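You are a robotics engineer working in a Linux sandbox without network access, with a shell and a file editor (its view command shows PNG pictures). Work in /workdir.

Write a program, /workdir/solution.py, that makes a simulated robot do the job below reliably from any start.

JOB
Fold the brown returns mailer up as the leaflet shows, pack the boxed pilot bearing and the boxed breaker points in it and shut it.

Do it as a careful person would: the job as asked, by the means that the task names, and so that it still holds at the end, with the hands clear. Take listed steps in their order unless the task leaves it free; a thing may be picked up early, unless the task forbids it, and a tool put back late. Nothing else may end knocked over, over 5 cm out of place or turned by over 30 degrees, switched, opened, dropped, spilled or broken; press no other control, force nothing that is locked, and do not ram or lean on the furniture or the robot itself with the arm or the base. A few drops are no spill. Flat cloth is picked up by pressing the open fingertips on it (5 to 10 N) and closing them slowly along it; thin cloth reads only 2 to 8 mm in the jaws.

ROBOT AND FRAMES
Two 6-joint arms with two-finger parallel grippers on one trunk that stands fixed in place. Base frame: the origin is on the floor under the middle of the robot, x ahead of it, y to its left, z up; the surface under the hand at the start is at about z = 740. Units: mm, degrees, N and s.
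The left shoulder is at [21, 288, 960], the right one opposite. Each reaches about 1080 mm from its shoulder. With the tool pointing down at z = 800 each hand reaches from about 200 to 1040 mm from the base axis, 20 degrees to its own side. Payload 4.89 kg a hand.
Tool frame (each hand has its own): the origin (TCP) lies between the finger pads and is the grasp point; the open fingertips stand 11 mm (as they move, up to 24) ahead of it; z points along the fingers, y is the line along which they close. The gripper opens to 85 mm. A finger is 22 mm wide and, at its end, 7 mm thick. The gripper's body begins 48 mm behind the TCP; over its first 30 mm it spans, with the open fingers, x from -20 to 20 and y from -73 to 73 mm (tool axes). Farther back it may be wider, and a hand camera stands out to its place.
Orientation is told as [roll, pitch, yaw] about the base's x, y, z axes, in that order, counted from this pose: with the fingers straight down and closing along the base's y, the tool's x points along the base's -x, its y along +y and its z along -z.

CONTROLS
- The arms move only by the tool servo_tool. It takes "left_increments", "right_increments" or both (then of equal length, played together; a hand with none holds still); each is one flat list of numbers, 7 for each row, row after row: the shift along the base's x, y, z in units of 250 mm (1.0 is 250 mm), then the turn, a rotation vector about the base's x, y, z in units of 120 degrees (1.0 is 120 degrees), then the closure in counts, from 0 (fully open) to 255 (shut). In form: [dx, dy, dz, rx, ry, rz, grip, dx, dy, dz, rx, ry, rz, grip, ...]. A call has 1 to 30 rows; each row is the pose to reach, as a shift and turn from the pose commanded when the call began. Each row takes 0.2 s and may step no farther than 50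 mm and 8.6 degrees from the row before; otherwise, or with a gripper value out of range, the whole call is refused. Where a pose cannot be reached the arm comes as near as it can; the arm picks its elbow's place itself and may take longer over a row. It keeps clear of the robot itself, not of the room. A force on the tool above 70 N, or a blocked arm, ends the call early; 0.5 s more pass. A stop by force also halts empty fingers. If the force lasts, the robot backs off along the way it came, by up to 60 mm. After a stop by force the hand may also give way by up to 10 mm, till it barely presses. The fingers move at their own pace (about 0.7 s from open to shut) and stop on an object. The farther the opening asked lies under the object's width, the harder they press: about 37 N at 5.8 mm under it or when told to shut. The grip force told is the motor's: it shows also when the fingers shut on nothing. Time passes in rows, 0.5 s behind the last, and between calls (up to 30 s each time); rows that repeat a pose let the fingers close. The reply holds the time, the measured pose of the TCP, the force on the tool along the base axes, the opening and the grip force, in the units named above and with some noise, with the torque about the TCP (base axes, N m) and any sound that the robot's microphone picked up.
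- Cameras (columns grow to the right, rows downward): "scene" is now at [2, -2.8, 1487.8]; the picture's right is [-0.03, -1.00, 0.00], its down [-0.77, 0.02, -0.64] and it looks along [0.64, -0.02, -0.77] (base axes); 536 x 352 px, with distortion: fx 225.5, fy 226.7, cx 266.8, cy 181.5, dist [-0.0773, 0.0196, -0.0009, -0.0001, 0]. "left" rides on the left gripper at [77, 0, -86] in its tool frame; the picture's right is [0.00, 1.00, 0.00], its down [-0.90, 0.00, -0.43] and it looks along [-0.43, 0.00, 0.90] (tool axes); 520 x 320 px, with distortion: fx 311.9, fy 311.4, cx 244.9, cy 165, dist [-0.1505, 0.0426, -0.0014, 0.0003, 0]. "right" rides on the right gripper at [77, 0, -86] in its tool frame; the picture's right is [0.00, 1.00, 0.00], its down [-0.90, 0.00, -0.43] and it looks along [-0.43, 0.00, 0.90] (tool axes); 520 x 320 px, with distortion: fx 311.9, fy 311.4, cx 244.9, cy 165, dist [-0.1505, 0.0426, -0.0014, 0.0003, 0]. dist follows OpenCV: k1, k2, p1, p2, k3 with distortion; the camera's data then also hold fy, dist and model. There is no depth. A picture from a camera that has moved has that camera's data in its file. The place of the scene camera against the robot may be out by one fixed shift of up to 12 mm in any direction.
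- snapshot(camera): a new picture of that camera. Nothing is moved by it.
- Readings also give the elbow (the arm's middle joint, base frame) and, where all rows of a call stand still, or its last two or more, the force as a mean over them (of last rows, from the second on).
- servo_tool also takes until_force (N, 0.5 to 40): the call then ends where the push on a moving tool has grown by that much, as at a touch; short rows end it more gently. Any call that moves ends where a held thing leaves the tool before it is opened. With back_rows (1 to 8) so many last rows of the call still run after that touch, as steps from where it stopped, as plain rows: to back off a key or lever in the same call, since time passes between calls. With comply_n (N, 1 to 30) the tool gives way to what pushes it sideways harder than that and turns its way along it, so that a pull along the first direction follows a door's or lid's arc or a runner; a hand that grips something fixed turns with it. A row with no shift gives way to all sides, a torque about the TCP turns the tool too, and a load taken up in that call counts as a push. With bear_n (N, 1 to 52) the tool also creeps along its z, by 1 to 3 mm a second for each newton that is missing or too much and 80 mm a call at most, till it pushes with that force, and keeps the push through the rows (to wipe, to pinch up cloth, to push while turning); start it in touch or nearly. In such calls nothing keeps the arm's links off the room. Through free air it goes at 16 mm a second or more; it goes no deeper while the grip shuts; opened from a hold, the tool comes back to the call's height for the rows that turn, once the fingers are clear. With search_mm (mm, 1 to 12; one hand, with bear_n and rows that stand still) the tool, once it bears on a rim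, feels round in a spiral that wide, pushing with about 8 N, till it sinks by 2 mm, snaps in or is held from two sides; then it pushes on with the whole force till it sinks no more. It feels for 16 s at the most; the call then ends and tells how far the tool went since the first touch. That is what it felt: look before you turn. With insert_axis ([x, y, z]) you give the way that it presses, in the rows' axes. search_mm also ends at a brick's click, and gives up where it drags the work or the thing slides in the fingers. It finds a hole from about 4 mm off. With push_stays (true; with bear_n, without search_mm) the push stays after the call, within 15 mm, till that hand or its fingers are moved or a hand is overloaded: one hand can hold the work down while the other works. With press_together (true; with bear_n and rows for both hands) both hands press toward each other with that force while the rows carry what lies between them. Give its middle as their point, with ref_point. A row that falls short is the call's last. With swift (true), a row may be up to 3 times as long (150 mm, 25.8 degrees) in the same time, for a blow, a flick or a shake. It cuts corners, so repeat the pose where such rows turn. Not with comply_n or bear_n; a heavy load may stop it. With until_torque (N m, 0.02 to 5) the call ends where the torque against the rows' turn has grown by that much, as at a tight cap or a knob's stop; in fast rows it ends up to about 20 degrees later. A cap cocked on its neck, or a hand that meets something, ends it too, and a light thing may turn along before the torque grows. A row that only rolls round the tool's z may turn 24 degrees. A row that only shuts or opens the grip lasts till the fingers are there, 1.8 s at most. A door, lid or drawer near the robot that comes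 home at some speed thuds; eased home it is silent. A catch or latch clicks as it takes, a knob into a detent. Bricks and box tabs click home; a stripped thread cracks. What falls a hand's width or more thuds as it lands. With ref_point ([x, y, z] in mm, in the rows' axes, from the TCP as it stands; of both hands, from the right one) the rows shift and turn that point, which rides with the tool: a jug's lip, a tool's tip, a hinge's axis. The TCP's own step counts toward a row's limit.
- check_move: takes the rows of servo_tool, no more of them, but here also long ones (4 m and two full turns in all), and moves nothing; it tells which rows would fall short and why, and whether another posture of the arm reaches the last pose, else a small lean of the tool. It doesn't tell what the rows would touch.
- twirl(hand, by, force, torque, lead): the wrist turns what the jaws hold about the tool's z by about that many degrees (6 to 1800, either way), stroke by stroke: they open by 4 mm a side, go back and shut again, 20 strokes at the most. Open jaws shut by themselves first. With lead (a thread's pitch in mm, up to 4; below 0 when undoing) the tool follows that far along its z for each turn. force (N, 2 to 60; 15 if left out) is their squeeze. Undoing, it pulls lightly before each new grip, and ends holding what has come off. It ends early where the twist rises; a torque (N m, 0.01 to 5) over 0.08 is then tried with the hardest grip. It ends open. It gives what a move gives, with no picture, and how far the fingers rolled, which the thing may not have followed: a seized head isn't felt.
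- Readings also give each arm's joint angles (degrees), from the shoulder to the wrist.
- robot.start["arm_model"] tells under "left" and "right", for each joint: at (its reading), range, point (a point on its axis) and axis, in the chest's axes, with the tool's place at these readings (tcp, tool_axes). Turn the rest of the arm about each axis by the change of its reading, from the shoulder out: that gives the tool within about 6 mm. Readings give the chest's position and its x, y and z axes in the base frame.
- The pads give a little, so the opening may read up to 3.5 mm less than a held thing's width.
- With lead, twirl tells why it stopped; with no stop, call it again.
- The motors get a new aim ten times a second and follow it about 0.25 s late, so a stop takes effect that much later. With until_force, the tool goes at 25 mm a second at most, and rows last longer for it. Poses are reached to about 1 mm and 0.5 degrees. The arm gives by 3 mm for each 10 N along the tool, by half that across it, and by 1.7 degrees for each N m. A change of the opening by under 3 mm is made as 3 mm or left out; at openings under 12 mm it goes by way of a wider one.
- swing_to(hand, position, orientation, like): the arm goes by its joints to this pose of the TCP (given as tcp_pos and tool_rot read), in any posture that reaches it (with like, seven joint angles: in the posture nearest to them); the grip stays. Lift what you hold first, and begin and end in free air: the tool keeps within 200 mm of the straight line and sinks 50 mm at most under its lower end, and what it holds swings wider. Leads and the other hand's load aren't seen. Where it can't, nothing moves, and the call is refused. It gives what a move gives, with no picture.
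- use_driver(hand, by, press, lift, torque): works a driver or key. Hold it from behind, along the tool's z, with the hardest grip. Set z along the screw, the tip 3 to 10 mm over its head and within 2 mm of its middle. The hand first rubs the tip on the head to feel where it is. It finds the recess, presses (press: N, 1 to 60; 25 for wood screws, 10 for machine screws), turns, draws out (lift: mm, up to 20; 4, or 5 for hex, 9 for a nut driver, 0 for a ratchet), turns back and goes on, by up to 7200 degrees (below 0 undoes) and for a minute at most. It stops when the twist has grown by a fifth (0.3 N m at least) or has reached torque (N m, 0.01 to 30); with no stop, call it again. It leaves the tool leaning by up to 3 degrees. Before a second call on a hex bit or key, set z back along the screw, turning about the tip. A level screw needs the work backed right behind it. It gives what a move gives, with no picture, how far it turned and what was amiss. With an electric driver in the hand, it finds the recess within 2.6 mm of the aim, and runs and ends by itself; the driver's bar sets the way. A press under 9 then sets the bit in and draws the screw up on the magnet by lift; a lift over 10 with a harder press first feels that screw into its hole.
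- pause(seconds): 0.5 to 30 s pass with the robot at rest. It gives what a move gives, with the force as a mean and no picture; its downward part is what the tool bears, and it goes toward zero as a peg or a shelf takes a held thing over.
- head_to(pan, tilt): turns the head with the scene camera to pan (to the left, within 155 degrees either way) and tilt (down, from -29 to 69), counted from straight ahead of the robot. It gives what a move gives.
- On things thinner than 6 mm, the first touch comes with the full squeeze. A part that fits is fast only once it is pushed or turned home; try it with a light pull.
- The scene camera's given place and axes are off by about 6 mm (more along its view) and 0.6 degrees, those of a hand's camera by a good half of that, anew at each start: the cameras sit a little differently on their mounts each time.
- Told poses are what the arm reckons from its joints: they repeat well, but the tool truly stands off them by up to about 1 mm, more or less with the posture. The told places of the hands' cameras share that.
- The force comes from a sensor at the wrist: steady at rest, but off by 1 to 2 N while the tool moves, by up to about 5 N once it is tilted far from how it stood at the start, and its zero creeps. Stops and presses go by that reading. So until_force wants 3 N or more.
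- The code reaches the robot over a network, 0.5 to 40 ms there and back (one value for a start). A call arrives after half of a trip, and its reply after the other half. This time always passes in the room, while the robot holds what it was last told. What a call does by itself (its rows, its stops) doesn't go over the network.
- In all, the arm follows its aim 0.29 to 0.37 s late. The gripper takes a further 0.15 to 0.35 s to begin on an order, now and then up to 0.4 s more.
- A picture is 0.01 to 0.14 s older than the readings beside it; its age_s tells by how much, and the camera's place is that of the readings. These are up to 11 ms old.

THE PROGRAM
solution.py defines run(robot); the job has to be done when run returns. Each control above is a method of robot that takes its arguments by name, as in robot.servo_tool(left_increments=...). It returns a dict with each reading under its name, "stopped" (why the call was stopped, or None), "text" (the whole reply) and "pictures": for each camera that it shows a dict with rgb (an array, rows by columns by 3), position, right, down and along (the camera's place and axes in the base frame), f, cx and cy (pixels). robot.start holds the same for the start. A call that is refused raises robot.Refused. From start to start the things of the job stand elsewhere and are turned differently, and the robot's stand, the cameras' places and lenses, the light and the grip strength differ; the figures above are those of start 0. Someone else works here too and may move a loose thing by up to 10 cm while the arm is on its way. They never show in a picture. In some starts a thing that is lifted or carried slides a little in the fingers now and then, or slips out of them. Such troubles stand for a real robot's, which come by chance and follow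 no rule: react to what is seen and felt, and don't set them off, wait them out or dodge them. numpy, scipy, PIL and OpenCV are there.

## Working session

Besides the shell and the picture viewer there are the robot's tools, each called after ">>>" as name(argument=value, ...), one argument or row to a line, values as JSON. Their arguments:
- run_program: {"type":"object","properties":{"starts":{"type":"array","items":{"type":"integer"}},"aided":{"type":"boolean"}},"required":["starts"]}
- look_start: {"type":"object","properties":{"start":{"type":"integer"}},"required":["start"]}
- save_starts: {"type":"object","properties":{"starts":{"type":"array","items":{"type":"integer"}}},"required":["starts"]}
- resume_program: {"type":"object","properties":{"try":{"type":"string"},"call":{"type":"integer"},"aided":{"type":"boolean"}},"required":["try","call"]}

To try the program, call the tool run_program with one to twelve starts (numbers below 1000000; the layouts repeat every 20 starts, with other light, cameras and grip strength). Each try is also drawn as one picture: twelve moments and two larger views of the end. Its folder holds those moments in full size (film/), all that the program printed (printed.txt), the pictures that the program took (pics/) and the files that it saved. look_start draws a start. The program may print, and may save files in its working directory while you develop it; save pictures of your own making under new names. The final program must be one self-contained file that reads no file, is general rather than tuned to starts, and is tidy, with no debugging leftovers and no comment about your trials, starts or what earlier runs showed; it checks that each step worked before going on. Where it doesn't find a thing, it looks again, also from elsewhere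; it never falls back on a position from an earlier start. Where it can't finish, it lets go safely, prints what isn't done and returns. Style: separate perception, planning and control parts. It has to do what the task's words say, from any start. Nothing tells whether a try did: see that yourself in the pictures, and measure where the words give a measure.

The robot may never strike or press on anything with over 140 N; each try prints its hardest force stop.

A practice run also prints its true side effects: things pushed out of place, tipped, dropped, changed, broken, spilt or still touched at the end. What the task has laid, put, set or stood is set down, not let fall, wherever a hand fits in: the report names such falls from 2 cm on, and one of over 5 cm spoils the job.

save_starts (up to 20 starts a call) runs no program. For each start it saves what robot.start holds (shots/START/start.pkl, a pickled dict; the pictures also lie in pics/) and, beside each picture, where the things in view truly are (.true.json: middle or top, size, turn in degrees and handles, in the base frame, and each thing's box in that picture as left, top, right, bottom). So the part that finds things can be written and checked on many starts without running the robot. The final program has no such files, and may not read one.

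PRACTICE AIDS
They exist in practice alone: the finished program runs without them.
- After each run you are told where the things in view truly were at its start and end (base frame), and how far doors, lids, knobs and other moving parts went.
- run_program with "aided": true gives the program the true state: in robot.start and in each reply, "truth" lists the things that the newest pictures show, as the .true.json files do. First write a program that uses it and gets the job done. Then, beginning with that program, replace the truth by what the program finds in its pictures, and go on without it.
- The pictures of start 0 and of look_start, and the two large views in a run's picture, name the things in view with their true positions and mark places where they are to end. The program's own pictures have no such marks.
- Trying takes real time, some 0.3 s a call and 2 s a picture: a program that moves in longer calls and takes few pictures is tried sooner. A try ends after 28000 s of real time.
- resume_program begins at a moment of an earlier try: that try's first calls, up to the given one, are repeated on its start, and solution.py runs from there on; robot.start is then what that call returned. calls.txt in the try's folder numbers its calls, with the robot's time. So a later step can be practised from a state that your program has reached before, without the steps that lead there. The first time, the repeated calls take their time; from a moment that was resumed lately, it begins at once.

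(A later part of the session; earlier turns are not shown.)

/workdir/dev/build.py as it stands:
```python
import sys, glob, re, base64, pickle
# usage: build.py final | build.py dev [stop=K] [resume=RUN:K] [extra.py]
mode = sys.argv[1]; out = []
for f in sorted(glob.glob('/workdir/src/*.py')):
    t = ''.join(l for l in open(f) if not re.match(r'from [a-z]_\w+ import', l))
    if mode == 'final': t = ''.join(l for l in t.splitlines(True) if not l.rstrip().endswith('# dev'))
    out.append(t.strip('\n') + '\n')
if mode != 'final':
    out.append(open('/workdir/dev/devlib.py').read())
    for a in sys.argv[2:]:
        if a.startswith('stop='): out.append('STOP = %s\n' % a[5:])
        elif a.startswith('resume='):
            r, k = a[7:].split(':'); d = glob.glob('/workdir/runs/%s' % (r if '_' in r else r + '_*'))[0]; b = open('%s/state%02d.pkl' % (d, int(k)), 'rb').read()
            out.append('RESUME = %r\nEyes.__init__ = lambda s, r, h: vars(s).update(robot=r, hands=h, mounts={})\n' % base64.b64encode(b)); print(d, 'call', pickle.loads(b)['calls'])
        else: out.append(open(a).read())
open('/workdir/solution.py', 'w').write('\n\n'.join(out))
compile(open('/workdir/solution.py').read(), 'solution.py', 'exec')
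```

```bash
cd /workdir && cat src/e_job.py
```

```text
from c_plan import *  # dev
# ======================================================================================
# The job, step by step
# ======================================================================================

ATTEMPTS = 4
DOUBLE_WALL = 9.4  # what the jaws read on a rolled side
EDGE_STIFFNESS = 1.4  # N for each mm that a pad bites on a flap's edge


class Job:
    """The state of the job and its steps.

    `mailer` is the mailer as last seen.  `holder` is the hand on its front wall, which grips it as at `held`.
    `cargo` gives, for a hand that carries a part, the pose in which it took the part and the part's width.
    """

    def __init__(self, robot):
        self.hands = Hands(robot)
        self.eyes = Eyes(robot, self.hands)
        self.mailer = Mailer(Frame.flat(600, 0, TABLE, 0))
        self.springy = set()
        self.holder = self.held = self.table = None
        self.boxes, self.cargo, self.taken_half = {}, {}, None
        self.failures = 0

    def steps(self):
        return [
            ("find the mailer and the parts", self.survey),
            ("make room", self.make_room),
            ("raise the front wall", self.raise_front),
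            ("raise the back wall", self.raise_back),
            ("fold the left ears in", lambda: self.fold_ears("left")),
            ("fold the right ears in", lambda: self.fold_ears("right")),
            ("roll the right side in", lambda: self.roll_side("right")),
            ("roll the left side in", lambda: self.roll_side("left")),
            *[(f"pack the {part.name}", lambda part=part: self.pack(part)) for part in PARTS],
            ("fold the right wing in", lambda: self.fold_wing("right")),
            ("fold the left wing in", lambda: self.fold_wing("left")),
            ("tuck the lid in", self.shut_lid),
        ]

    def run(self):
        steps = self.steps()
        for index, (name, step) in enumerate(steps):
            if checkpoint(self, index, name): continue  # dev
            if not self.attempt(name, step):
                self.withdraw("left", "right")
                print("Not done:", "; ".join(name for name, _ in steps[index:]))
                return
        print("The mailer is folded, packed and shut.")

    def attempt(self, name, step):
        for self.failures in range(ATTEMPTS):
            try:
                if self.failures and self.table:
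                    self.look(*self.free)
                step()
                return True
            except (Trouble, self.hands.robot.Refused) as trouble:
                print(f"Could not {name}: {trouble}")
                st(self, 'TROUBLE %s' % trouble)  # dev
                self.withdraw(*self.free)
        return False

    @property
    def free(self):
        return [hand for hand in SIDES if hand != self.holder]

    # ---- looking -----------------------------------------------------------------------

    def look(self, *cameras, shapes=()):
        """Bring the mailer up to date from the scene camera and these; `shapes` are others that it may have."""
        pictures = self.eyes.take("scene", *cameras)
        found = locate_mailer(self.mailer, pictures, sorted(self.springy), shapes)
        if found is None:
            self.withdraw(*self.free)
            pictures = self.eyes.take("scene", *self.free)
            found = locate_mailer(self.mailer, pictures, sorted(self.springy), shapes, shift=204.0, swing=90.0)
            self.mailer = found or self.mailer
            raise Trouble("the mailer had to be sought")
        self.mailer = found
        seen(self, pictures)  # dev
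        return pictures

    def watch(self, *hands, shapes=(), bearing=FRONT_CORNER):
        self.hands.move({hand: [watch_pose(self.mailer, hand, bearing)] for hand in hands}, settle=1)
        return self.look(*hands, shapes=shapes)

    def sprung(self, name, top):
        """The shapes to reckon with for a crease that may have been bent before."""
        return bends(name, range(0, top + 1, 5)) if name in self.springy else ()

    def note(self, angles, springy=True):
        """Record where creases should now stand, and whether they are free to spring about."""
        self.mailer = self.mailer.folded(angles)
        self.springy = self.springy | set(angles) if springy else self.springy - set(angles)

    def seek(self, part, pictures):
        for picture in pictures:
            box = find_part(part, picture, self.mailer)
            if box:
                seen_part(part, box, picture)  # dev
                return box
        return None

    def find(self, part):
        """Find a part on the table: with the scene camera, or else from over either side."""
        box = self.seek(part, self.eyes.take("scene"))
        for x, distance in ((640, 470), (720, 420), (540, 420)):
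            if box is None:
                views = {h: [view_pose(vec(x, s * 340, TABLE), -EX, 25, distance)] for h, s in SIDES.items()}
                self.hands.move(views, settle=1)
                box = self.seek(part, self.eyes.take("left", "right", "scene"))
        expect(box, f"the {part.name} is not to be seen")
        return box

    # ---- holding -----------------------------------------------------------------------

    def gripping(self, hand, thickness=CARD):
        return abs(self.hands.width(hand) - thickness) < 1.5 + 0.05 * thickness

    def locked(self, side):
        return self.mailer.angle(side + " inner") > 80

    def hold(self, hand, angle):
        """Have this hand hold the front wall at `angle`, taking it over from the other one if need be."""
        hands = self.hands
        if self.holder and not self.gripping(self.holder):
            self.let_go()
        if self.holder == OTHER[hand]:
            self.bend_front(85)
            grip = front_grip(self.mailer, hand, 85, 30)
            hands.go(hand, grip.backed(60).moved(30 * EZ), grip.backed(45))
            hands.enter(hand, grip)
            hands.jaws(SHUT, hand)
            expect(self.gripping(hand), "the front wall was missed")
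            self.let_go()
            self.take_front(hand, 85)
        elif self.holder is None:
            self.watch("left", "right", shapes=self.sprung("front", 95))
            self.grip_front(hand, np.clip(self.mailer.angle("front") + 12, 50, 90))
        self.bend_front(angle)

    def grip_front(self, hand, angle):
        grip = front_grip(self.mailer, hand, angle, 50)
        self.hands.go(hand, grip.backed(40).moved(30 * EZ), grip.backed(40))
        self.hands.enter(hand, grip)
        self.hands.jaws(SHUT, hand)
        expect(self.gripping(hand), "the front wall was missed")
        self.take_front(hand, angle)

    def grip_side(self, hand):
        grip = side_grip(self.mailer, hand, 30)
        self.hands.go(hand, grip.backed(60).moved(30 * EZ), grip.backed(45))
        self.hands.enter(hand, grip)
        self.hands.jaws(SHUT, hand)
        expect(self.gripping(hand, DOUBLE_WALL), "the side wall was missed")

    def take_front(self, hand, angle):
        self.holder, self.held = hand, self.mailer
        self.note({"front": angle}, springy=False)
        st(self, 'holding')  # dev

    def bend_front(self, angle):
        if abs(angle - self.mailer.angle("front")) > 1:
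            angles = sweep(self.mailer.angle("front"), angle, 7)
            self.hands.go(self.holder, *[front_grip(self.held, self.holder, a) for a in angles])
            self.note({"front": angle}, springy=False)

    def carry(self, x):
        """Slide the mailer by its front wall to lie straight, `x` ahead of the robot."""
        goal = self.mailer.placed(x, 0, 0)
        if not self.mailer.frame.near(goal.frame, 10, 3):
            grip = self.mailer.frame.local(self.held.frame.origin)
            self.held = goal.placed(*goal.frame.place(grip)[:2], self.held.frame.yaw - self.mailer.frame.yaw)
            self.mailer = goal
            self.hands.go(self.holder, front_grip(self.held, self.holder, goal.angle("front")), step=12, twist=4)
            expect(self.gripping(self.holder), "the front wall slipped out")

    def let_go(self):
        if self.holder:
            hand, self.holder = self.holder, None
            self.hands.jaws(26, hand)
            self.hands.go(hand, self.hands.pose[hand].backed(65))
            if not any(map(self.locked, SIDES)):
                self.note({"front": 45})

    def withdraw(self, *hands):
        """Open these hands and take them straight back and up, whatever they were doing."""
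        for hand in hands:
            try:
                if hand == self.holder:
                    self.let_go()
                if hand in self.cargo:
                    self.put_back(hand)
                pose = self.hands.pose[hand]
                if pose.position[2] < TABLE + 260:
                    pose = pose.opened(min(85.0, self.hands.width(hand) + 14))
                    self.hands.go(hand, pose, pose, pose.backed(30), step=10)
                    pose = pose.backed(80)
                    self.hands.go(hand, pose, pose.moved(max(0, TABLE + 260 - pose.position[2]) * EZ))
                self.hands.go(hand, watch_pose(self.mailer, hand))
            except (Trouble, self.hands.robot.Refused) as trouble:
                print(f"The {hand} hand was held up: {trouble}")

    # ---- getting ready -----------------------------------------------------------------

    def survey(self):
        """Find the flat mailer, and calibrate the cameras on it."""
        self.eyes.mounts.update({camera: np.zeros(6) for camera in CAMERAS})
        self.eyes.table = None
        first = self.eyes.take("scene", *(SIDES if self.failures else ()))
        before = fit_mailer(search_mailer(self.mailer, first, 240.0, 180.0), first[:1])
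        expect(agreement(before, first[:1]) > 0.2, "the mailer is not to be seen")
        self.mailer, pictures = before, []
        for views in zip(*[survey_poses(before, hand) for hand in SIDES]):
            self.hands.move({hand: [view] for hand, view in zip(SIDES, views)}, settle=2)
            pictures += self.eyes.take(*SIDES)
        scene = self.eyes.take("scene")
        expect(fit_mailer(before, scene).frame.near(before.frame, 4, 1.5), "the mailer was moved")
        self.mailer = calibrate(before, pictures, scene[0])
        seen(self, pictures + scene); log('      mounts', {k: v.round(1).tolist() for k, v in self.eyes.mounts.items()})  # dev
        expect(all(agreement(self.mailer, [picture]) > 0.6 for picture in pictures + scene), "the views do not agree")
        self.table = self.eyes.table = map_table(scene[0], self.mailer)
        self.boxes = {part: self.seek(part, scene + pictures) or self.find(part) for part in PARTS}
        log('      table', self.table.front, self.table.back, stations(self.table))  # dev

    def make_room(self):
        """Set any part that lies in the way of the folding aside."""
        hands, area = self.hands, work_area(self.mailer, self.table)

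        def in_the_way(part):
            return area[tuple(grid_cell(self.boxes[part].frame.origin))] < 45

        for part in filter(in_the_way, PARTS):
            others = [box for other, box in self.boxes.items() if other is not part]
            spot = parking_spot(self.boxes[part], area, self.table, others)
            expect(spot is not None, "there is no room")
            hand, box = self.pick(part)
            down = hands.pose[hand].moved((spot - box.frame.origin) * [1, 1, 0])
            hands.go(hand, hands.pose[hand].moved(18 * EZ), down.moved(18 * EZ), step=20)
            self.set_down(hand, down, 16)
            hands.go(hand, hands.pose[hand].backed(130), settle=1)
            self.boxes[part] = self.seek(part, self.eyes.take(hand)) or self.find(part)
            expect(not in_the_way(part), f"the {part.name} is still in the way")

    def straighten(self):
        """Slide the flat mailer under two fingertips to where it is folded."""
        hands, x = self.hands, stations(self.table)[0]
        for _ in range(9):
            aimed = self.mailer
            hands.move({hand: [drag_pose(aimed, hand, 80)] for hand in SIDES}, settle=1)
            self.look("left", "right")
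            if self.mailer.frame.near(aimed.placed(x, 0, 0).frame, 15, 5):
                return
            if self.mailer.frame.near(aimed.frame, 30, 15):
                hands.move({hand: [drag_pose(self.mailer, hand, 8)] for hand in SIDES})
                hands.move({hand: [drag_pose(self.mailer, hand, -4)] for hand in SIDES}, step=6, settle=1)
                st(self, 'pressed')  # dev
                pressed = self.mailer
                self.look("left", "right")
                if self.mailer.frame.near(pressed.frame, 15, 8):
                    self.mailer, stroke = drag_stroke(pressed, x)
                    paths = {hand: [drag_pose(mailer, hand, -4) for mailer in stroke] for hand in SIDES}
                    hands.move(paths, step=14, settle=1, until_force=40.0)
                    st(self, 'dragged')  # dev
                hands.move({hand: [hands.pose[hand].backed(30)] for hand in SIDES})
        raise Trouble("the mailer does not come straight")

    # ---- folding -----------------------------------------------------------------------

    def lift_edge(self, hand, lift, push):
        """Press a pad against a flat flap's edge with `push` newtons, and raise the flap by it."""
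        hands, deeper = self.hands, 0.0
        hands.go(hand, lift.beside.moved(20 * EZ))
        hands.go(hand, lift.beside, step=8, settle=2)
        idle = hands.force(hand)
        hands.go(hand, lift.bite, step=5, settle=2)
        for _ in range(3):
            missing = push - (hands.force(hand) - idle) @ lift.outward
            st(self, 'bite %.1f' % missing)  # dev
            if -2.5 < missing < 0.5:
                break
            deeper = np.clip(deeper + missing / EDGE_STIFFNESS, -4.0, 7.0)
            hands.go(hand, lift.bite.moved(-deeper * lift.outward), step=5, settle=2)
        expect(missing < push / 2, "the pad found no hold on the edge")
        hands.go(hand, *[pose.moved(-deeper * lift.outward) for pose in lift.lift], step=9)
        st(self, 'lifted')  # dev
        hands.go(hand, *[pose.moved(-deeper * lift.outward) for pose in lift.release], step=12)

    def raise_front(self):
        hands = self.hands

        def plan():
            return edge_lift(self.mailer, "front", WALL, 30, 1, 80, 8)

        self.straighten()
        aimed = self.mailer
        pin = pin_pose(aimed, "left", (5, 20))
        hands.move({"left": [pin.moved(60 * EZ), pin.moved(8 * EZ)], "right": [plan().beside.moved(110 * EZ)]})
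        hands.go("left", pin.moved(-15 * EZ), step=8, settle=2)
        self.look("right", shapes=self.sprung("front", 60))
        expect(self.mailer.frame.near(aimed.frame, 12, 5), "the mailer was moved")
        if self.mailer.angle("front") < 25:
            self.lift_edge("right", plan(), 13.0 + 1.5 * self.failures)
            self.note({"front": 35})
< truncated lines 308-350 >
...er.angle(ear) < 25:
            self.lift_edge("left", plan(), 9.5 + 1.5 * self.failures)
            self.note({ear: 35})
        mailer = self.mailer
        closing = [back_ear_grip(mailer, "left", 0, *values) for values in ((52, 40), (56, 26), (60, 10))]
        hands.go("left", hands.pose["left"].backed(15), closing[0].backed(45))
        hands.go("left", closing[0].backed(15), closing[1].backed(6), closing[2], step=8)
        hands.jaws(SHUT, "left")
        st(self, 'ear grip')  # dev
        expect(self.gripping("left"), "the back ear was missed")
        hands.go("left", *[back_ear_grip(mailer, "left", a, 60 * (1 - ramp(a, 10, 90))) for a in sweep(0, 96, 6)])
        st(self, 'wall up')  # dev
        self.note({"back": 96, ear: 0})
        self.bend_front(60)
        self.let_go()
        hands.go("right", hands.pose["right"].moved(vec(0, -130, 30)), watch_pose(mailer, "right"))
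        expect(self.gripping("left"), "the back ear slipped out")

    def fold_ears(self, side):
        hands = self.hands
        self.hold(OTHER[side], 75)
        self.carry(stations(self.table)[2])
        self.watch(side)
        for wall in ("back", "front"):
            push, leave = ear_push(self.mailer, side, wall)
            hands.go(side, push[0].moved(vec(0, SIDES[side] * 40, 40)), push[0])
            hands.go(side, *push[1:], step=14, settle=6)
            st(self, wall + ' ear')  # dev
            hands.go(side, *leave, step=25)
            self.note({f"{side} {wall} ear": 86}, springy=False)
        self.nudge_back(side)
        pictures = self.watch(side, bearing=REAR_CORNER)
        for ear in (side + " back ear", side + " front ear"):
            expect(best_shape(self.mailer, bends(ear, (20, 0, -25)), pictures).angle(ear) > 50, f"the {ear} sticks out")

    def nudge_back(self, hand):
        """Nudge the back wall upright: its ears stand too high for the side flaps while it leans."""
        hands, nudge = self.hands, wall_nudge(self.mailer, hand)
        hands.go(hand, nudge[0].moved(vec(0, SIDES[hand] * 30, 30)), *nudge[:2])
        hands.go(hand, nudge[2], step=8, settle=1)
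        hands.go(hand, *nudge[3:], step=20)
        self.note({"back": 92})
        hands.go(hand, hands.pose[hand].moved(vec(0, SIDES[hand] * 20, 90)))

    def roll_side(self, side):
        hands, clicks = self.hands, self.hands.clicks
        if self.holder != OTHER[side] or self.failures:
            self.hold(OTHER[side], 90)
            self.watch(side, shapes=side_shapes(side) if self.failures else ())
        if self.mailer.angle("back") < 85:
            self.nudge_back(side)
            self.watch(side, bearing=REAR_CORNER)
        if not self.locked(side):
            self.double_side(side)
        for along in (0, -22, 15):
            rim = rim_pose(self.mailer, side, along)
            hands.go(side, rim.moved(14 * EZ), settle=2)
            hands.go(side, rim.moved(-11 * EZ), step=4, settle=2)
            st(self, 'rim')  # dev
            hands.go(side, rim.moved(14 * EZ))
            if hands.clicks > clicks:
                break
        hands.go(side, rim.moved(70 * EZ), rim.moved(vec(-40, SIDES[side] * 50, 130)))
        if hands.clicks == clicks:
            self.watch(side, shapes=side_shapes(side))
            expect(self.locked(side), "the tabs did not catch")
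        walls = ("front", "back", *[f"{side} {name}" for name in ("front ear", "back ear", "outer", "top", "inner")])
        self.note(dict.fromkeys(walls, 90), springy=False)

    def double_side(self, side):
        """Roll a side flap over the ears and squeeze it double."""
        hands, roll = self.hands, side_roll(self.mailer, side)
        if self.mailer.angle(side + " top") < 40:
            self.raise_side(side, roll)
            approach = roll.spread
        else:
            hands.go(side, *roll.gather[:2])
            approach = roll.gather[2:]
        self.note(side_shape(side, 50, 53, 30))
        hands.go(side, *approach, *roll.astride, step=6, twist=5)
        st(self, 'astride')  # dev
        hands.go(side, *roll.squeeze, settle=4)
        st(self, 'squeezed')  # dev
        doubled = self.gripping(side, DOUBLE_WALL)
        hands.go(side, *roll.leave)
        expect(doubled, "the side did not fold double")
        self.note(side_shape(side, 90, 90, 90))

    def raise_side(self, side, roll):
        """Tip the mailer to get a finger under a side flap, and push the flap up and over."""
        hands, holder = self.hands, OTHER[side]
        wall, tip = (90, 7) if self.locked(holder) else (60, 10)
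        hands.move({holder: [front_grip(tipped(self.held, side, tip), holder, wall)], side: roll.beside}, step=30)
        hands.go(side, *roll.under, step=15)
        st(self, 'under')  # dev
        hands.move({holder: [front_grip(self.held, holder, max(wall, 80))], side: roll.start}, step=10)
        hands.move({holder: [front_grip(self.held, holder, 90)], side: roll.over})
        self.note({"front": 90}, springy=False)
        self.note(side_shape(side, 48, 25, 0))
        st(self, 'over')  # dev

    # ---- packing -----------------------------------------------------------------------

    def close_in(self, part, hand):
        """Bring the open jaws just over a part, following it if it is moved; returns its place."""
        hands, box = self.hands, self.boxes[part]
        for _ in range(5):
            hover = part_grip(box, hand).opened(85.0).backed(120)
            high = max(0.0, hands.pose[hand].position[2] - hover.position[2])
            hands.go(hand, hover.moved(min(high, 140) * EZ), hover, settle=1)
            aimed, box = box, self.seek(part, self.eyes.take(hand))
            if box is None:
                hands.go(hand, hover.backed(140))
                box = self.find(part)
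            elif box.frame.near(aimed.frame, 25, 360):
                hands.go(hand, part_grip(box, hand).backed(box.size[2] + 12), settle=1)
                close = self.seek(part, self.eyes.take(hand))
                if close and close.frame.near(box.frame, 7, 12, 90):
                    return box
        raise Trouble(f"the {part.name} does not stay in view")

    def pick(self, part):
        """Grip a part where it lies, with the hand on its side; returns that hand and the part's place."""
        hands, hand = self.hands, "left" if self.boxes[part].frame.origin[1] > 0 else "right"
        self.boxes[part] = box = self.close_in(part, hand)
        hands.enter(hand, part_grip(box, hand))
        hands.jaws(SHUT, hand)
        st(self, 'picked')  # dev
        expect(self.gripping(hand, box.size[1] - 1), f"the {part.name} was missed")
        self.cargo[hand] = hands.pose[hand], box.size[1]
        return hand, box

    def carrying(self, hand):
        return self.gripping(hand, self.cargo[hand][1] - 1)

    def set_down(self, hand, pose, play):
        """Lower the carried part to `pose`, or till it bears, and open the jaws by `play`."""
        hands = self.hands
        expect(self.carrying(hand), "the part slipped out")
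        hands.feel(hand, pose, 5.0)
        st(self, 'down')  # dev
        hands.go(hand, hands.pose[hand].opened(self.cargo.pop(hand)[1] + play), settle=3)
        hands.go(hand, hands.pose[hand].backed(25), step=12)

    def put_back(self, hand):
        """Return the carried part, if it is still in the jaws, to where it was taken from."""
        if self.carrying(hand):
            pose, taken = self.hands.pose[hand], self.cargo[hand][0]
            high = pose.backed(max(0.0, TABLE + 130 - pose.position[2]))
            self.hands.go(hand, high, taken.backed(high.position[2] - taken.position[2]), taken.backed(25), step=25)
            self.set_down(hand, taken, 16)
        self.cargo.pop(hand, None)

    def pack(self, part):
        self.let_go()
        self.watch("left", "right")
        box = self.peek(part, "left") if self.failures else None
        if box is None:
            self.boxes[part] = self.find(part)
            box = self.peek(part, self.put_in(part))
        expect(box, f"the {part.name} is not in the box")
        half = "left" if self.mailer.frame.local(box.frame.origin)[1] > 0 else "right"
        if stowing_shift(self.mailer, box, alone=not self.taken_half).any():
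            self.slide_part(half, box)
            box = self.peek(part, half)
            expect(box and not stowing_shift(self.mailer, box).any(), f"the {part.name} lies in the lid's way")
        self.taken_half = half

    def peek(self, part, hand):
        """Look into the box; returns the part's place if it lies there."""
        self.hands.go(hand, peek_pose(self.mailer, hand), settle=1)
        box = self.seek(part, self.look(hand)[::-1])
        self.hands.go(hand, watch_pose(self.mailer, hand))
        return box if box and self.mailer.outside(box.frame.origin) < -8 else None

    def put_in(self, part):
        hands = self.hands
        hand, box = self.pick(part)
        side, width = self.taken_half or hand, box.size[1]
        rest = part_rest(self.mailer, side, width)
        gate = Pose(self.mailer.frame.at(-25, SIDES[hand] * 230, 115), rest.axes, SHUT)
        hands.go(hand, hands.pose[hand].backed(60), gate, step=30, settle=1)
        expect(self.carrying(hand), "the part slipped out")
        self.look(OTHER[hand])
        rest = part_rest(self.mailer, side, width)
        hands.go(hand, rest.backed(95).moved(-20 * self.mailer.frame.axes[:, 0]), rest.backed(82), step=30)
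        hands.enter(hand, rest.backed(37))
        self.set_down(hand, rest, 7)
        hands.go(hand, rest.opened(width + 7).backed(110), step=15)
        hands.go(hand, hands.pose[hand].moved(vec(-40, 0, 40)))
        return hand

    def slide_part(self, hand, box):
        """Slide a part within the box under the shut fingertips, while the other hand holds the box."""
        hands, top = self.hands, part_top(self.mailer, box)
        shift = stowing_shift(self.mailer, box, alone=not self.taken_half)
        self.grip_side(OTHER[hand])
        hands.go(hand, top.backed(130), top.backed(50), settle=1)
        expect(not hands.feel(hand, top.backed(-12), 4.0), "the fingertips found no part")
        pressed = hands.pose[hand].moved(-2 * EZ)
        hands.go(hand, pressed, pressed.moved(1.3 * shift), step=3, settle=1)
        st(self, 'slid')  # dev
        hands.go(hand, hands.pose[hand].backed(130))
        self.withdraw(OTHER[hand])

    # ---- shutting ----------------------------------------------------------------------

    def fold_wing(self, side):
        hands, holder, wing = self.hands, OTHER[side], side + " wing"
        self.grip_side(holder)
        push, leave = wing_push(self.mailer, side)
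        hands.go(side, push[0].moved(vec(-60, SIDES[side] * 50, 60)), push[0])
        hands.go(side, *push[1:], step=14, settle=5)
        st(self, 'wing')  # dev
        hands.go(side, *leave, step=25)
        self.note({wing: 86})
        hands.jaws(28, holder)
        hands.move({holder: [hands.pose[holder].backed(70)], side: [hands.pose[side].moved(vec(-40, 0, 40))]})
        pictures = self.watch("left", "right")
        expect(best_shape(self.mailer, bends(wing, (30, 0)), pictures).angle(wing) > 50, f"the {wing} sticks out")

    def shut_lid(self):
        """Pin the mailer by its right wall while the left hand tucks the lid in and presses it home."""
        hands = self.hands
        if self.failures:
            self.watch("left", "right", shapes=bends("lid", range(0, 91, 5)))
        pin = rim_pin(self.mailer, "right")
        hands.go("right", pin.backed(110), pin.backed(60), pin.moved(15 * EZ))
        hands.go("right", pin.moved(-19 * EZ), step=10, settle=1)
        st(self, 'pinned')  # dev
        expect(hands.force("right")[2] > 15, "the side wall was missed")
        if self.mailer.angle("tuck") < 30:
            self.fold_tuck()
        home = lid_home(self.mailer, "left")
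        if self.mailer.angle("lid") < 65:
            self.lower_lid()
        else:
            hands.go("left", home[0].moved(110 * EZ), home[0].moved(20 * EZ))
        self.note(dict.fromkeys(("lid", "tuck", "left wing", "right wing"), 90), springy=False)
        for pose in home:
            hands.go("left", pose, step=8, twist=4, settle=1)
            st(self, 'home')  # dev
            if np.linalg.norm(hands.force("left")) > 25:
                break
        hands.wait(6)
        hands.go("left", hands.pose["left"].moved(15 * EZ), step=4)
        hands.move({"left": [hands.pose["left"].moved(80 * EZ)], "right": [pin.moved(10 * EZ), pin.backed(80)]})
        self.watch("left", "right", shapes=bends("lid", range(0, 86, 5)), bearing=REAR_CORNER)
        expect(self.mailer.angle("lid") > 84, "the lid did not stay shut")

    def fold_tuck(self):
        """Fold the tuck flap well over, swinging the lid backward to keep the hand high."""
        hands, mailer = self.hands, self.mailer
        grip = tuck_grip(mailer, "left", 0, 0, 36)
        hands.go("left", grip.backed(110), grip.backed(60))
        hands.go("left", grip, step=10)
        hands.jaws(SHUT, "left")
        expect(self.gripping("left"), "the tuck flap was missed")
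        hands.go("left", *[tuck_grip(mailer, "left", -40 * a / 112, a) for a in sweep(0, 112, 10)])
        self.note({"tuck": 55, "lid": -2})
        st(self, 'tuck')  # dev
        hands.go("left", *[tuck_grip(mailer, "left", -40 + 45 * s, 112 - 57 * s) for s in sweep(0, 1, 0.15)])
        hands.jaws(40, "left")
        hands.go("left", hands.pose["left"].backed(55), hands.pose["left"].backed(55).moved(70 * EZ))

    def lower_lid(self):
        """Take the ridge of lid and tuck flap between the jaws, and steer the flap in behind the front wall."""
        hands, (push, clasp) = self.hands, lid_catch(self.mailer, "left")
        hands.go("left", push[0].moved(85 * EZ), push[0].moved(30 * EZ))
        hands.go("left", push[0], step=10)
        hands.go("left", *push[1:], step=4, twist=3)
        # The jaws lag behind the arm, and would come down past the flap's edge if they closed on the way.
        hands.jaws(clasp[0].opening, "left")
        st(self, 'closed')  # dev
        hands.go("left", *clasp, step=4, twist=3, settle=1)
        self.note({"tuck": 60, "lid": 25})
        st(self, 'caught')  # dev
        courses = (lid_steer(self.mailer, "left", extra) for extra in (0, 8, 14))
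        expect(any(map(self.steer_tuck, courses)), "the tuck flap is stuck")

    def steer_tuck(self, poses):
        """Lower the pinched ridge; False, and back at the first pose, if the tuck flap lands on the rim."""
        for index, pose in enumerate(poses):
            self.hands.go("left", pose, step=8, twist=4, settle=1)
            st(self, 'steer')  # dev
            if np.linalg.norm(self.hands.force("left")) > 12:
                self.hands.go("left", *poses[index::-1], step=8, twist=4)
                return False
        return True


def run(robot):
    robot = Counted(robot)  # dev
    Job(robot).run()
```

```bash
cd /workdir && python3 dev/build.py dev && cat dev/brief.sh && cp -r src dev/src_078
```

```text
#!/bin/bash
# brief.sh RUN... : only the lines that matter
for r in "$@"; do for d in /workdir/runs/${r}*; do echo "=== $d"; grep -E "^==|TROUBLE|!!" $d/log.txt | grep -v "held thing left" | grep -v "changed by as much" | grep -B1 -E "TROUBLE|!!" | grep -v '^--' | cut -c1-200; tail -1 $d/log.txt | cut -c1-150; done; done
```

>>> run_program(
  starts=[160,161,162,163],
  aided=true,
)

```text
start 160: the program ran to its end; ended at 490 s after 287 calls; force stops 0; side effects: none; picture: runs/078_start160/film.png
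truly, at the start (base frame, mm): brown returns mailer middle [596.0, -83.0, 741.0], turned -93.0 degrees; boxed pilot bearing middle [670.0, 227.0, 749.0], turned -128.0 degrees; brown returns mailer inside top [600.0, -83.0, 743.0], turned -93.0 degrees; boxed breaker points middle [590.0, -372.0, 749.0], turned -87.0 degrees; brown returns mailer left inner wall middle [606.0, 106.0, 741.0], turned to -0.0 degrees (shut 90.0, open 0.0); brown returns mailer left wall top middle [604.0, 72.0, 741.0], turned to -0.0 degrees (shut 90.0, open 0.0); brown returns mailer left outer wall middle [602.0, 37.0, 741.0], turned to -0.0 degrees (shut 90.0, open 0.0); brown returns mailer left back ear middle [683.0, 20.0, 741.0], turned to 0.0 degrees (shut 90.0, open 0.0); brown returns mailer left front ear middle [520.0, 29.0, 741.0], turned to -0.0 degrees (shut 90.0, open 0.0); brown returns mailer right inner wall middle [586.0, -271.0, 741.0], turned to -0.0 degrees (shut 90.0, open 0.0); brown returns mailer right wall top middle [587.0, -237.0, 741.0], turned to -0.0 degrees (shut 90.0, open 0.0); brown returns mailer left lid wing middle [765.0, 8.0, 741.0], turned to 0.0 degrees (shut 90.0, open 0.0); brown returns mailer right outer wall middle [589.0, -203.0, 741.0], turned to -0.0 degrees (shut 90.0, open 0.0); brown returns mailer right front ear middle [508.0, -186.0, 741.0], turned to -0.0 degrees (shut 90.0, open 0.0); brown returns mailer right back ear middle [671.0, -194.0, 741.0], turned to 0.0 degrees (shut 90.0, open 0.0); brown returns mailer back wall middle [679.0, -87.0, 741.0], turned to -0.0 degrees (shut 90.0, open 0.0)
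truly, at the end (base frame, mm): brown returns mailer left wall top middle [570.0, 88.0, 804.0], turned to 92.5 degrees (shut 90.0, open 0.0); brown returns mailer right wall top middle [571.0, -82.0, 804.0], turned to 92.2 degrees (shut 90.0, open 0.0); brown returns mailer left lid wing middle [572.0, 81.0, 779.0], turned to 89.0 degrees (shut 90.0, open 0.0); brown returns mailer right lid wing middle [572.0, -74.0, 779.0], turned to 89.0 degrees (shut 90.0, open 0.0); brown returns mailer left outer wall middle [570.0, 92.0, 773.0], turned to 89.6 degrees (shut 90.0, open 0.0); brown returns mailer right outer wall middle [571.0, -85.0, 773.0], turned to 89.6 degrees (shut 90.0, open 0.0); brown returns mailer left inner wall middle [570.0, 85.0, 774.0], turned to 86.8 degrees (shut 90.0, open 0.0); brown returns mailer right inner wall middle [571.0, -78.0, 774.0], turned to 87.2 degrees (shut 90.0, open 0.0); brown returns mailer lid middle [571.0, 3.0, 802.0], turned to 91.5 degrees (shut 90.0, open 0.0); brown returns mailer back wall middle [621.0, 3.0, 773.0], turned to 91.1 degrees (shut 90.0, open 0.0); brown returns mailer front wall middle [519.0, 3.0, 773.0], turned to 89.2 degrees (shut 90.0, open 0.0); mailer leaflet middle [1004.0, 77.0, 873.0], turned -75.0 degrees
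truly, parts that move: brown returns mailer left inner wall turns from 90 (shut) to 0 (open) degrees: -0 at the start, -0 to 108.5 on the way, 86.8 at the end; brown returns mailer left wall top turns from 90 (shut) to 0 (open) degrees: -0 at the start, -0 to 98.3 on the way, 92.5 at the end; brown returns mailer left outer wall turns from 90 (shut) to 0 (open) degrees: -0 at the start, -0 to 90.4 on the way, 89.6 at the end; brown returns mailer left back ear turns from 90 (shut) to 0 (open) degrees: 0 at the start, -49.5 to 159.8 on the way, 89.4 at the end; brown returns mailer left front ear turns from 90 (shut) to 0 (open) degrees: -0 at the start, -0 to 172 on the way, 89.5 at the end; brown returns mailer right inner wall turns from 90 (shut) to 0 (open) degrees: -0 at the start, -0 to 108.7 on the way, 87.2 at the end; brown returns mailer right wall top turns from 90 (shut) to 0 (open) degrees: -0 at the start, -0 to 99.2 on the way, 92.2 at the end; brown returns mailer left lid wing turns from 90 (shut) to 0 (open) degrees: 0 at the start, 0 to 166.3 on the way, 89 at the end
The mailer is folded, packed and shut.

start 161: the program ran to its end; ended at 495 s after 291 calls; force stops 0; side effects: none; picture: runs/078_start161/film.png
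truly, at the start (base frame, mm): brown returns mailer middle [582.0, 0.0, 741.0], turned -61.0 degrees; boxed pilot bearing middle [547.0, 309.0, 749.0], turned 120.0 degrees; brown returns mailer inside top [586.0, 2.0, 743.0], turned -61.0 degrees; boxed breaker points middle [640.0, -365.0, 749.0], turned -54.0 degrees; brown returns mailer right inner wall middle [675.0, -165.0, 741.0], turned to -0.0 degrees (shut 90.0, open 0.0); brown returns mailer right wall top middle [658.0, -135.0, 741.0], turned to -0.0 degrees (shut 90.0, open 0.0); brown returns mailer right outer wall middle [641.0, -105.0, 741.0], turned to -0.0 degrees (shut 90.0, open 0.0); brown returns mailer right front ear middle [564.0, -134.0, 741.0], turned to -0.0 degrees (shut 90.0, open 0.0); brown returns mailer right back ear middle [706.0, -54.0, 741.0], turned to 0.0 degrees (shut 90.0, open 0.0); brown returns mailer left inner wall middle [490.0, 165.0, 741.0], turned to -0.0 degrees (shut 90.0, open 0.0); brown returns mailer left wall top middle [506.0, 135.0, 741.0], turned to -0.0 degrees (shut 90.0, open 0.0); brown returns mailer left outer wall middle [523.0, 105.0, 741.0], turned to -0.0 degrees (shut 90.0, open 0.0); brown returns mailer left back ear middle [601.0, 134.0, 741.0], turned to 0.0 degrees (shut 90.0, open 0.0); brown returns mailer front wall middle [510.0, -41.0, 741.0], turned to 0.0 degrees (shut 90.0, open 0.0); brown returns mailer left front ear middle [458.0, 54.0, 741.0], turned to -0.0 degrees (shut 90.0, open 0.0); brown returns mailer left lid wing middle [676.0, 168.0, 741.0], turned to 0.0 degrees (shut 90.0, open 0.0)
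truly, at the end (base frame, mm): brown returns mailer left wall top middle [578.0, 90.0, 804.0], turned to 92.3 degrees (shut 90.0, open 0.0); brown returns mailer right wall top middle [570.0, -81.0, 804.0], turned to 91.7 degrees (shut 90.0, open 0.0); brown returns mailer left lid wing middle [579.0, 81.0, 779.0], turned to 90.7 degrees (shut 90.0, open 0.0); brown returns mailer left outer wall middle [578.0, 93.0, 773.0], turned to 89.6 degrees (shut 90.0, open 0.0); brown returns mailer right lid wing middle [572.0, -72.0, 779.0], turned to 90.8 degrees (shut 90.0, open 0.0); brown returns mailer left inner wall middle [578.0, 86.0, 774.0], turned to 87.1 degrees (shut 90.0, open 0.0); brown returns mailer right outer wall middle [569.0, -84.0, 773.0], turned to 89.6 degrees (shut 90.0, open 0.0); brown returns mailer right inner wall middle [570.0, -77.0, 774.0], turned to 87.7 degrees (shut 90.0, open 0.0); brown returns mailer lid middle [574.0, 4.0, 802.0], turned to 91.5 degrees (shut 90.0, open 0.0); brown returns mailer back wall middle [624.0, 2.0, 773.0], turned to 91.1 degrees (shut 90.0, open 0.0); brown returns mailer front wall middle [522.0, 7.0, 773.0], turned to 89.2 degrees (shut 90.0, open 0.0); mailer leaflet middle [949.0, -96.0, 873.0], turned -92.0 degrees
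truly, parts that move: brown returns mailer right inner wall turns from 90 (shut) to 0 (open) degrees: -0 at the start, -0.1 to 108.5 on the way, 87.7 at the end; brown returns mailer right wall top turns from 90 (shut) to 0 (open) degrees: -0 at the start, -0 to 98.3 on the way, 91.7 at the end; brown returns mailer right outer wall turns from 90 (shut) to 0 (open) degrees: -0 at the start, -0.1 to 90.4 on the way, 89.6 at the end; brown returns mailer right front ear turns from 90 (shut) to 0 (open) degrees: -0 at the start, -0 to 171 on the way, 89.4 at the end; brown returns mailer right back ear turns from 90 (shut) to 0 (open) degrees: 0 at the start, -49.6 to 161.4 on the way, 89.4 at the end; brown returns mailer left inner wall turns from 90 (shut) to 0 (open) degrees: -0 at the start, -0 to 108.8 on the way, 87.1 at the end; brown returns mailer left wall top turns from 90 (shut) to 0 (open) degrees: -0 at the start, -0 to 98.2 on the way, 92.3 at the end; brown returns mailer left outer wall turns from 90 (shut) to 0 (open) degrees: -0 at the start, -0 to 90.4 on the way, 89.6 at the end
The mailer is folded, packed and shut.

start 162: the program ran to its end; ended at 473 s after 287 calls; force stops 0; side effects: none; picture: runs/078_start162/film.png
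truly, at the start (base frame, mm): brown returns mailer middle [512.0, -37.0, 741.0], turned -109.0 degrees; boxed pilot bearing middle [618.0, 335.0, 749.0], turned 164.0 degrees; brown returns mailer inside top [515.0, -38.0, 743.0], turned -109.0 degrees; boxed breaker points middle [566.0, -342.0, 749.0], turned -112.0 degrees; brown returns mailer left inner wall middle [573.0, 142.0, 741.0], turned to -0.0 degrees (shut 90.0, open 0.0); brown returns mailer left wall top middle [562.0, 110.0, 741.0], turned to -0.0 degrees (shut 90.0, open 0.0); brown returns mailer left outer wall middle [550.0, 77.0, 741.0], turned to -0.0 degrees (shut 90.0, open 0.0); brown returns mailer left front ear middle [469.0, 91.0, 741.0], turned to -0.0 degrees (shut 90.0, open 0.0); brown returns mailer right inner wall middle [451.0, -215.0, 741.0], turned to -0.0 degrees (shut 90.0, open 0.0); brown returns mailer right wall top middle [462.0, -183.0, 741.0], turned to -0.0 degrees (shut 90.0, open 0.0); brown returns mailer right back ear middle [554.0, -165.0, 741.0], turned to 0.0 degrees (shut 90.0, open 0.0); brown returns mailer right outer wall middle [473.0, -150.0, 741.0], turned to -0.0 degrees (shut 90.0, open 0.0); brown returns mailer right lid wing middle [635.0, -185.0, 741.0], turned to 0.0 degrees (shut 90.0, open 0.0); brown returns mailer left back ear middle [624.0, 39.0, 741.0], turned to 0.0 degrees (shut 90.0, open 0.0); brown returns mailer right front ear middle [400.0, -112.0, 741.0], turned to -0.0 degrees (shut 90.0, open 0.0); brown returns mailer back wall middle [590.0, -64.0, 741.0], turned to -0.0 degrees (shut 90.0, open 0.0)
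truly, at the end (base frame, mm): brown returns mailer left wall top middle [565.0, 90.0, 804.0], turned to 92.4 degrees (shut 90.0, open 0.0); brown returns mailer right wall top middle [570.0, -81.0, 804.0], turned to 92.3 degrees (shut 90.0, open 0.0); brown returns mailer left lid wing middle [567.0, 82.0, 779.0], turned to 89.5 degrees (shut 90.0, open 0.0); brown returns mailer left outer wall middle [565.0, 93.0, 773.0], turned to 89.6 degrees (shut 90.0, open 0.0); brown returns mailer right lid wing middle [571.0, -73.0, 779.0], turned to 89.1 degrees (shut 90.0, open 0.0); brown returns mailer left inner wall middle [565.0, 86.0, 774.0], turned to 86.9 degrees (shut 90.0, open 0.0); brown returns mailer right outer wall middle [570.0, -84.0, 773.0], turned to 89.6 degrees (shut 90.0, open 0.0); brown returns mailer right inner wall middle [569.0, -77.0, 774.0], turned to 87.0 degrees (shut 90.0, open 0.0); brown returns mailer lid middle [568.0, 5.0, 802.0], turned to 91.5 degrees (shut 90.0, open 0.0); brown returns mailer back wall middle [618.0, 6.0, 773.0], turned to 91.1 degrees (shut 90.0, open 0.0); brown returns mailer front wall middle [516.0, 3.0, 773.0], turned to 89.3 degrees (shut 90.0, open 0.0); mailer leaflet middle [967.0, -118.0, 873.0], turned -81.0 degrees
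truly, parts that move: brown returns mailer left inner wall turns from 90 (shut) to 0 (open) degrees: -0 at the start, -0.1 to 108.7 on the way, 86.9 at the end; brown returns mailer left wall top turns from 90 (shut) to 0 (open) degrees: -0 at the start, -0 to 98.2 on the way, 92.4 at the end; brown returns mailer left outer wall turns from 90 (shut) to 0 (open) degrees: -0 at the start, -0 to 90.4 on the way, 89.6 at the end; brown returns mailer left front ear turns from 90 (shut) to 0 (open) degrees: -0 at the start, -0 to 172 on the way, 89.4 at the end; brown returns mailer right inner wall turns from 90 (shut) to 0 (open) degrees: -0 at the start, -0.3 to 108.6 on the way, 87 at the end; brown returns mailer right wall top turns from 90 (shut) to 0 (open) degrees: -0 at the start, -0 to 98.2 on the way, 92.3 at the end; brown returns mailer right back ear turns from 90 (shut) to 0 (open) degrees: 0 at the start, -55.5 to 160.9 on the way, 89.4 at the end; brown returns mailer right outer wall turns from 90 (shut) to 0 (open) degrees: -0 at the start, -0.8 to 90.4 on the way, 89.6 at the end
The mailer is folded, packed and shut.

start 163: the program ran to its end; ended at 489 s after 284 calls; force stops 0; side effects: none; picture: runs/078_start163/film.png
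truly, at the start (base frame, mm): brown returns mailer middle [626.0, 154.0, 741.0], turned -73.0 degrees; boxed pilot bearing middle [664.0, 433.0, 749.0], turned -121.0 degrees; brown returns mailer inside top [630.0, 155.0, 743.0], turned -73.0 degrees; boxed breaker points middle [645.0, -235.0, 749.0], turned 106.0 degrees; brown returns mailer left inner wall middle [571.0, 334.0, 741.0], turned to -0.0 degrees (shut 90.0, open 0.0); brown returns mailer left wall top middle [581.0, 302.0, 741.0], turned to -0.0 degrees (shut 90.0, open 0.0); brown returns mailer left back ear middle [673.0, 281.0, 741.0], turned to 0.0 degrees (shut 90.0, open 0.0); brown returns mailer left outer wall middle [591.0, 269.0, 741.0], turned to -0.0 degrees (shut 90.0, open 0.0); brown returns mailer left lid wing middle [754.0, 298.0, 741.0], turned to 0.0 degrees (shut 90.0, open 0.0); brown returns mailer left front ear middle [517.0, 233.0, 741.0], turned to -0.0 degrees (shut 90.0, open 0.0); brown returns mailer back wall middle [706.0, 178.0, 741.0], turned to -0.0 degrees (shut 90.0, open 0.0); brown returns mailer lid middle [783.0, 202.0, 741.0], turned to -0.0 degrees (shut 90.0, open 0.0); brown returns mailer front wall middle [547.0, 130.0, 741.0], turned to 0.0 degrees (shut 90.0, open 0.0); brown returns mailer right front ear middle [579.0, 27.0, 741.0], turned to -0.0 degrees (shut 90.0, open 0.0); brown returns mailer tuck flap middle [858.0, 225.0, 741.0], turned to -0.0 degrees (shut 90.0, open 0.0); brown returns mailer right inner wall middle [681.0, -27.0, 741.0], turned to -0.0 degrees (shut 90.0, open 0.0)
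truly, at the end (base frame, mm): brown returns mailer right wall top middle [579.0, -80.0, 804.0], turned to 92.1 degrees (shut 90.0, open 0.0); brown returns mailer left wall top middle [576.0, 90.0, 804.0], turned to 91.5 degrees (shut 90.0, open 0.0); brown returns mailer right lid wing middle [581.0, -72.0, 779.0], turned to 89.5 degrees (shut 90.0, open 0.0); brown returns mailer left lid wing middle [577.0, 82.0, 779.0], turned to 90.7 degrees (shut 90.0, open 0.0); brown returns mailer right outer wall middle [579.0, -83.0, 773.0], turned to 89.6 degrees (shut 90.0, open 0.0); brown returns mailer left outer wall middle [576.0, 94.0, 773.0], turned to 89.6 degrees (shut 90.0, open 0.0); brown returns mailer right inner wall middle [579.0, -76.0, 774.0], turned to 87.3 degrees (shut 90.0, open 0.0); brown returns mailer left inner wall middle [576.0, 87.0, 774.0], turned to 87.8 degrees (shut 90.0, open 0.0); brown returns mailer lid middle [578.0, 5.0, 802.0], turned to 91.5 degrees (shut 90.0, open 0.0); brown returns mailer back wall middle [628.0, 6.0, 773.0], turned to 91.2 degrees (shut 90.0, open 0.0); brown returns mailer front wall middle [526.0, 4.0, 773.0], turned to 89.2 degrees (shut 90.0, open 0.0)
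truly, parts that move: brown returns mailer left inner wall turns from 90 (shut) to 0 (open) degrees: -0 at the start, -0.1 to 109 on the way, 87.8 at the end; brown returns mailer left wall top turns from 90 (shut) to 0 (open) degrees: -0 at the start, -0 to 98.2 on the way, 91.5 at the end; brown returns mailer left back ear turns from 90 (shut) to 0 (open) degrees: 0 at the start, -50.1 to 162 on the way, 89.4 at the end; brown returns mailer left outer wall turns from 90 (shut) to 0 (open) degrees: -0 at the start, -0 to 90.4 on the way, 89.6 at the end; brown returns mailer left lid wing turns from 90 (shut) to 0 (open) degrees: 0 at the start, 0 to 169.5 on the way, 90.7 at the end; brown returns mailer left front ear turns from 90 (shut) to 0 (open) degrees: -0 at the start, -0 to 167.7 on the way, 89.4 at the end; brown returns mailer back wall turns from 90 (shut) to 0 (open) degrees: -0 at the start, -0 to 154.5 on the way, 91.2 at the end; brown returns mailer lid turns from 90 (shut) to 0 (open) degrees: -0 at the start, -33.1 to 91.5 on the way, 91.5 at the end
The mailer is folded, packed and shut.
```

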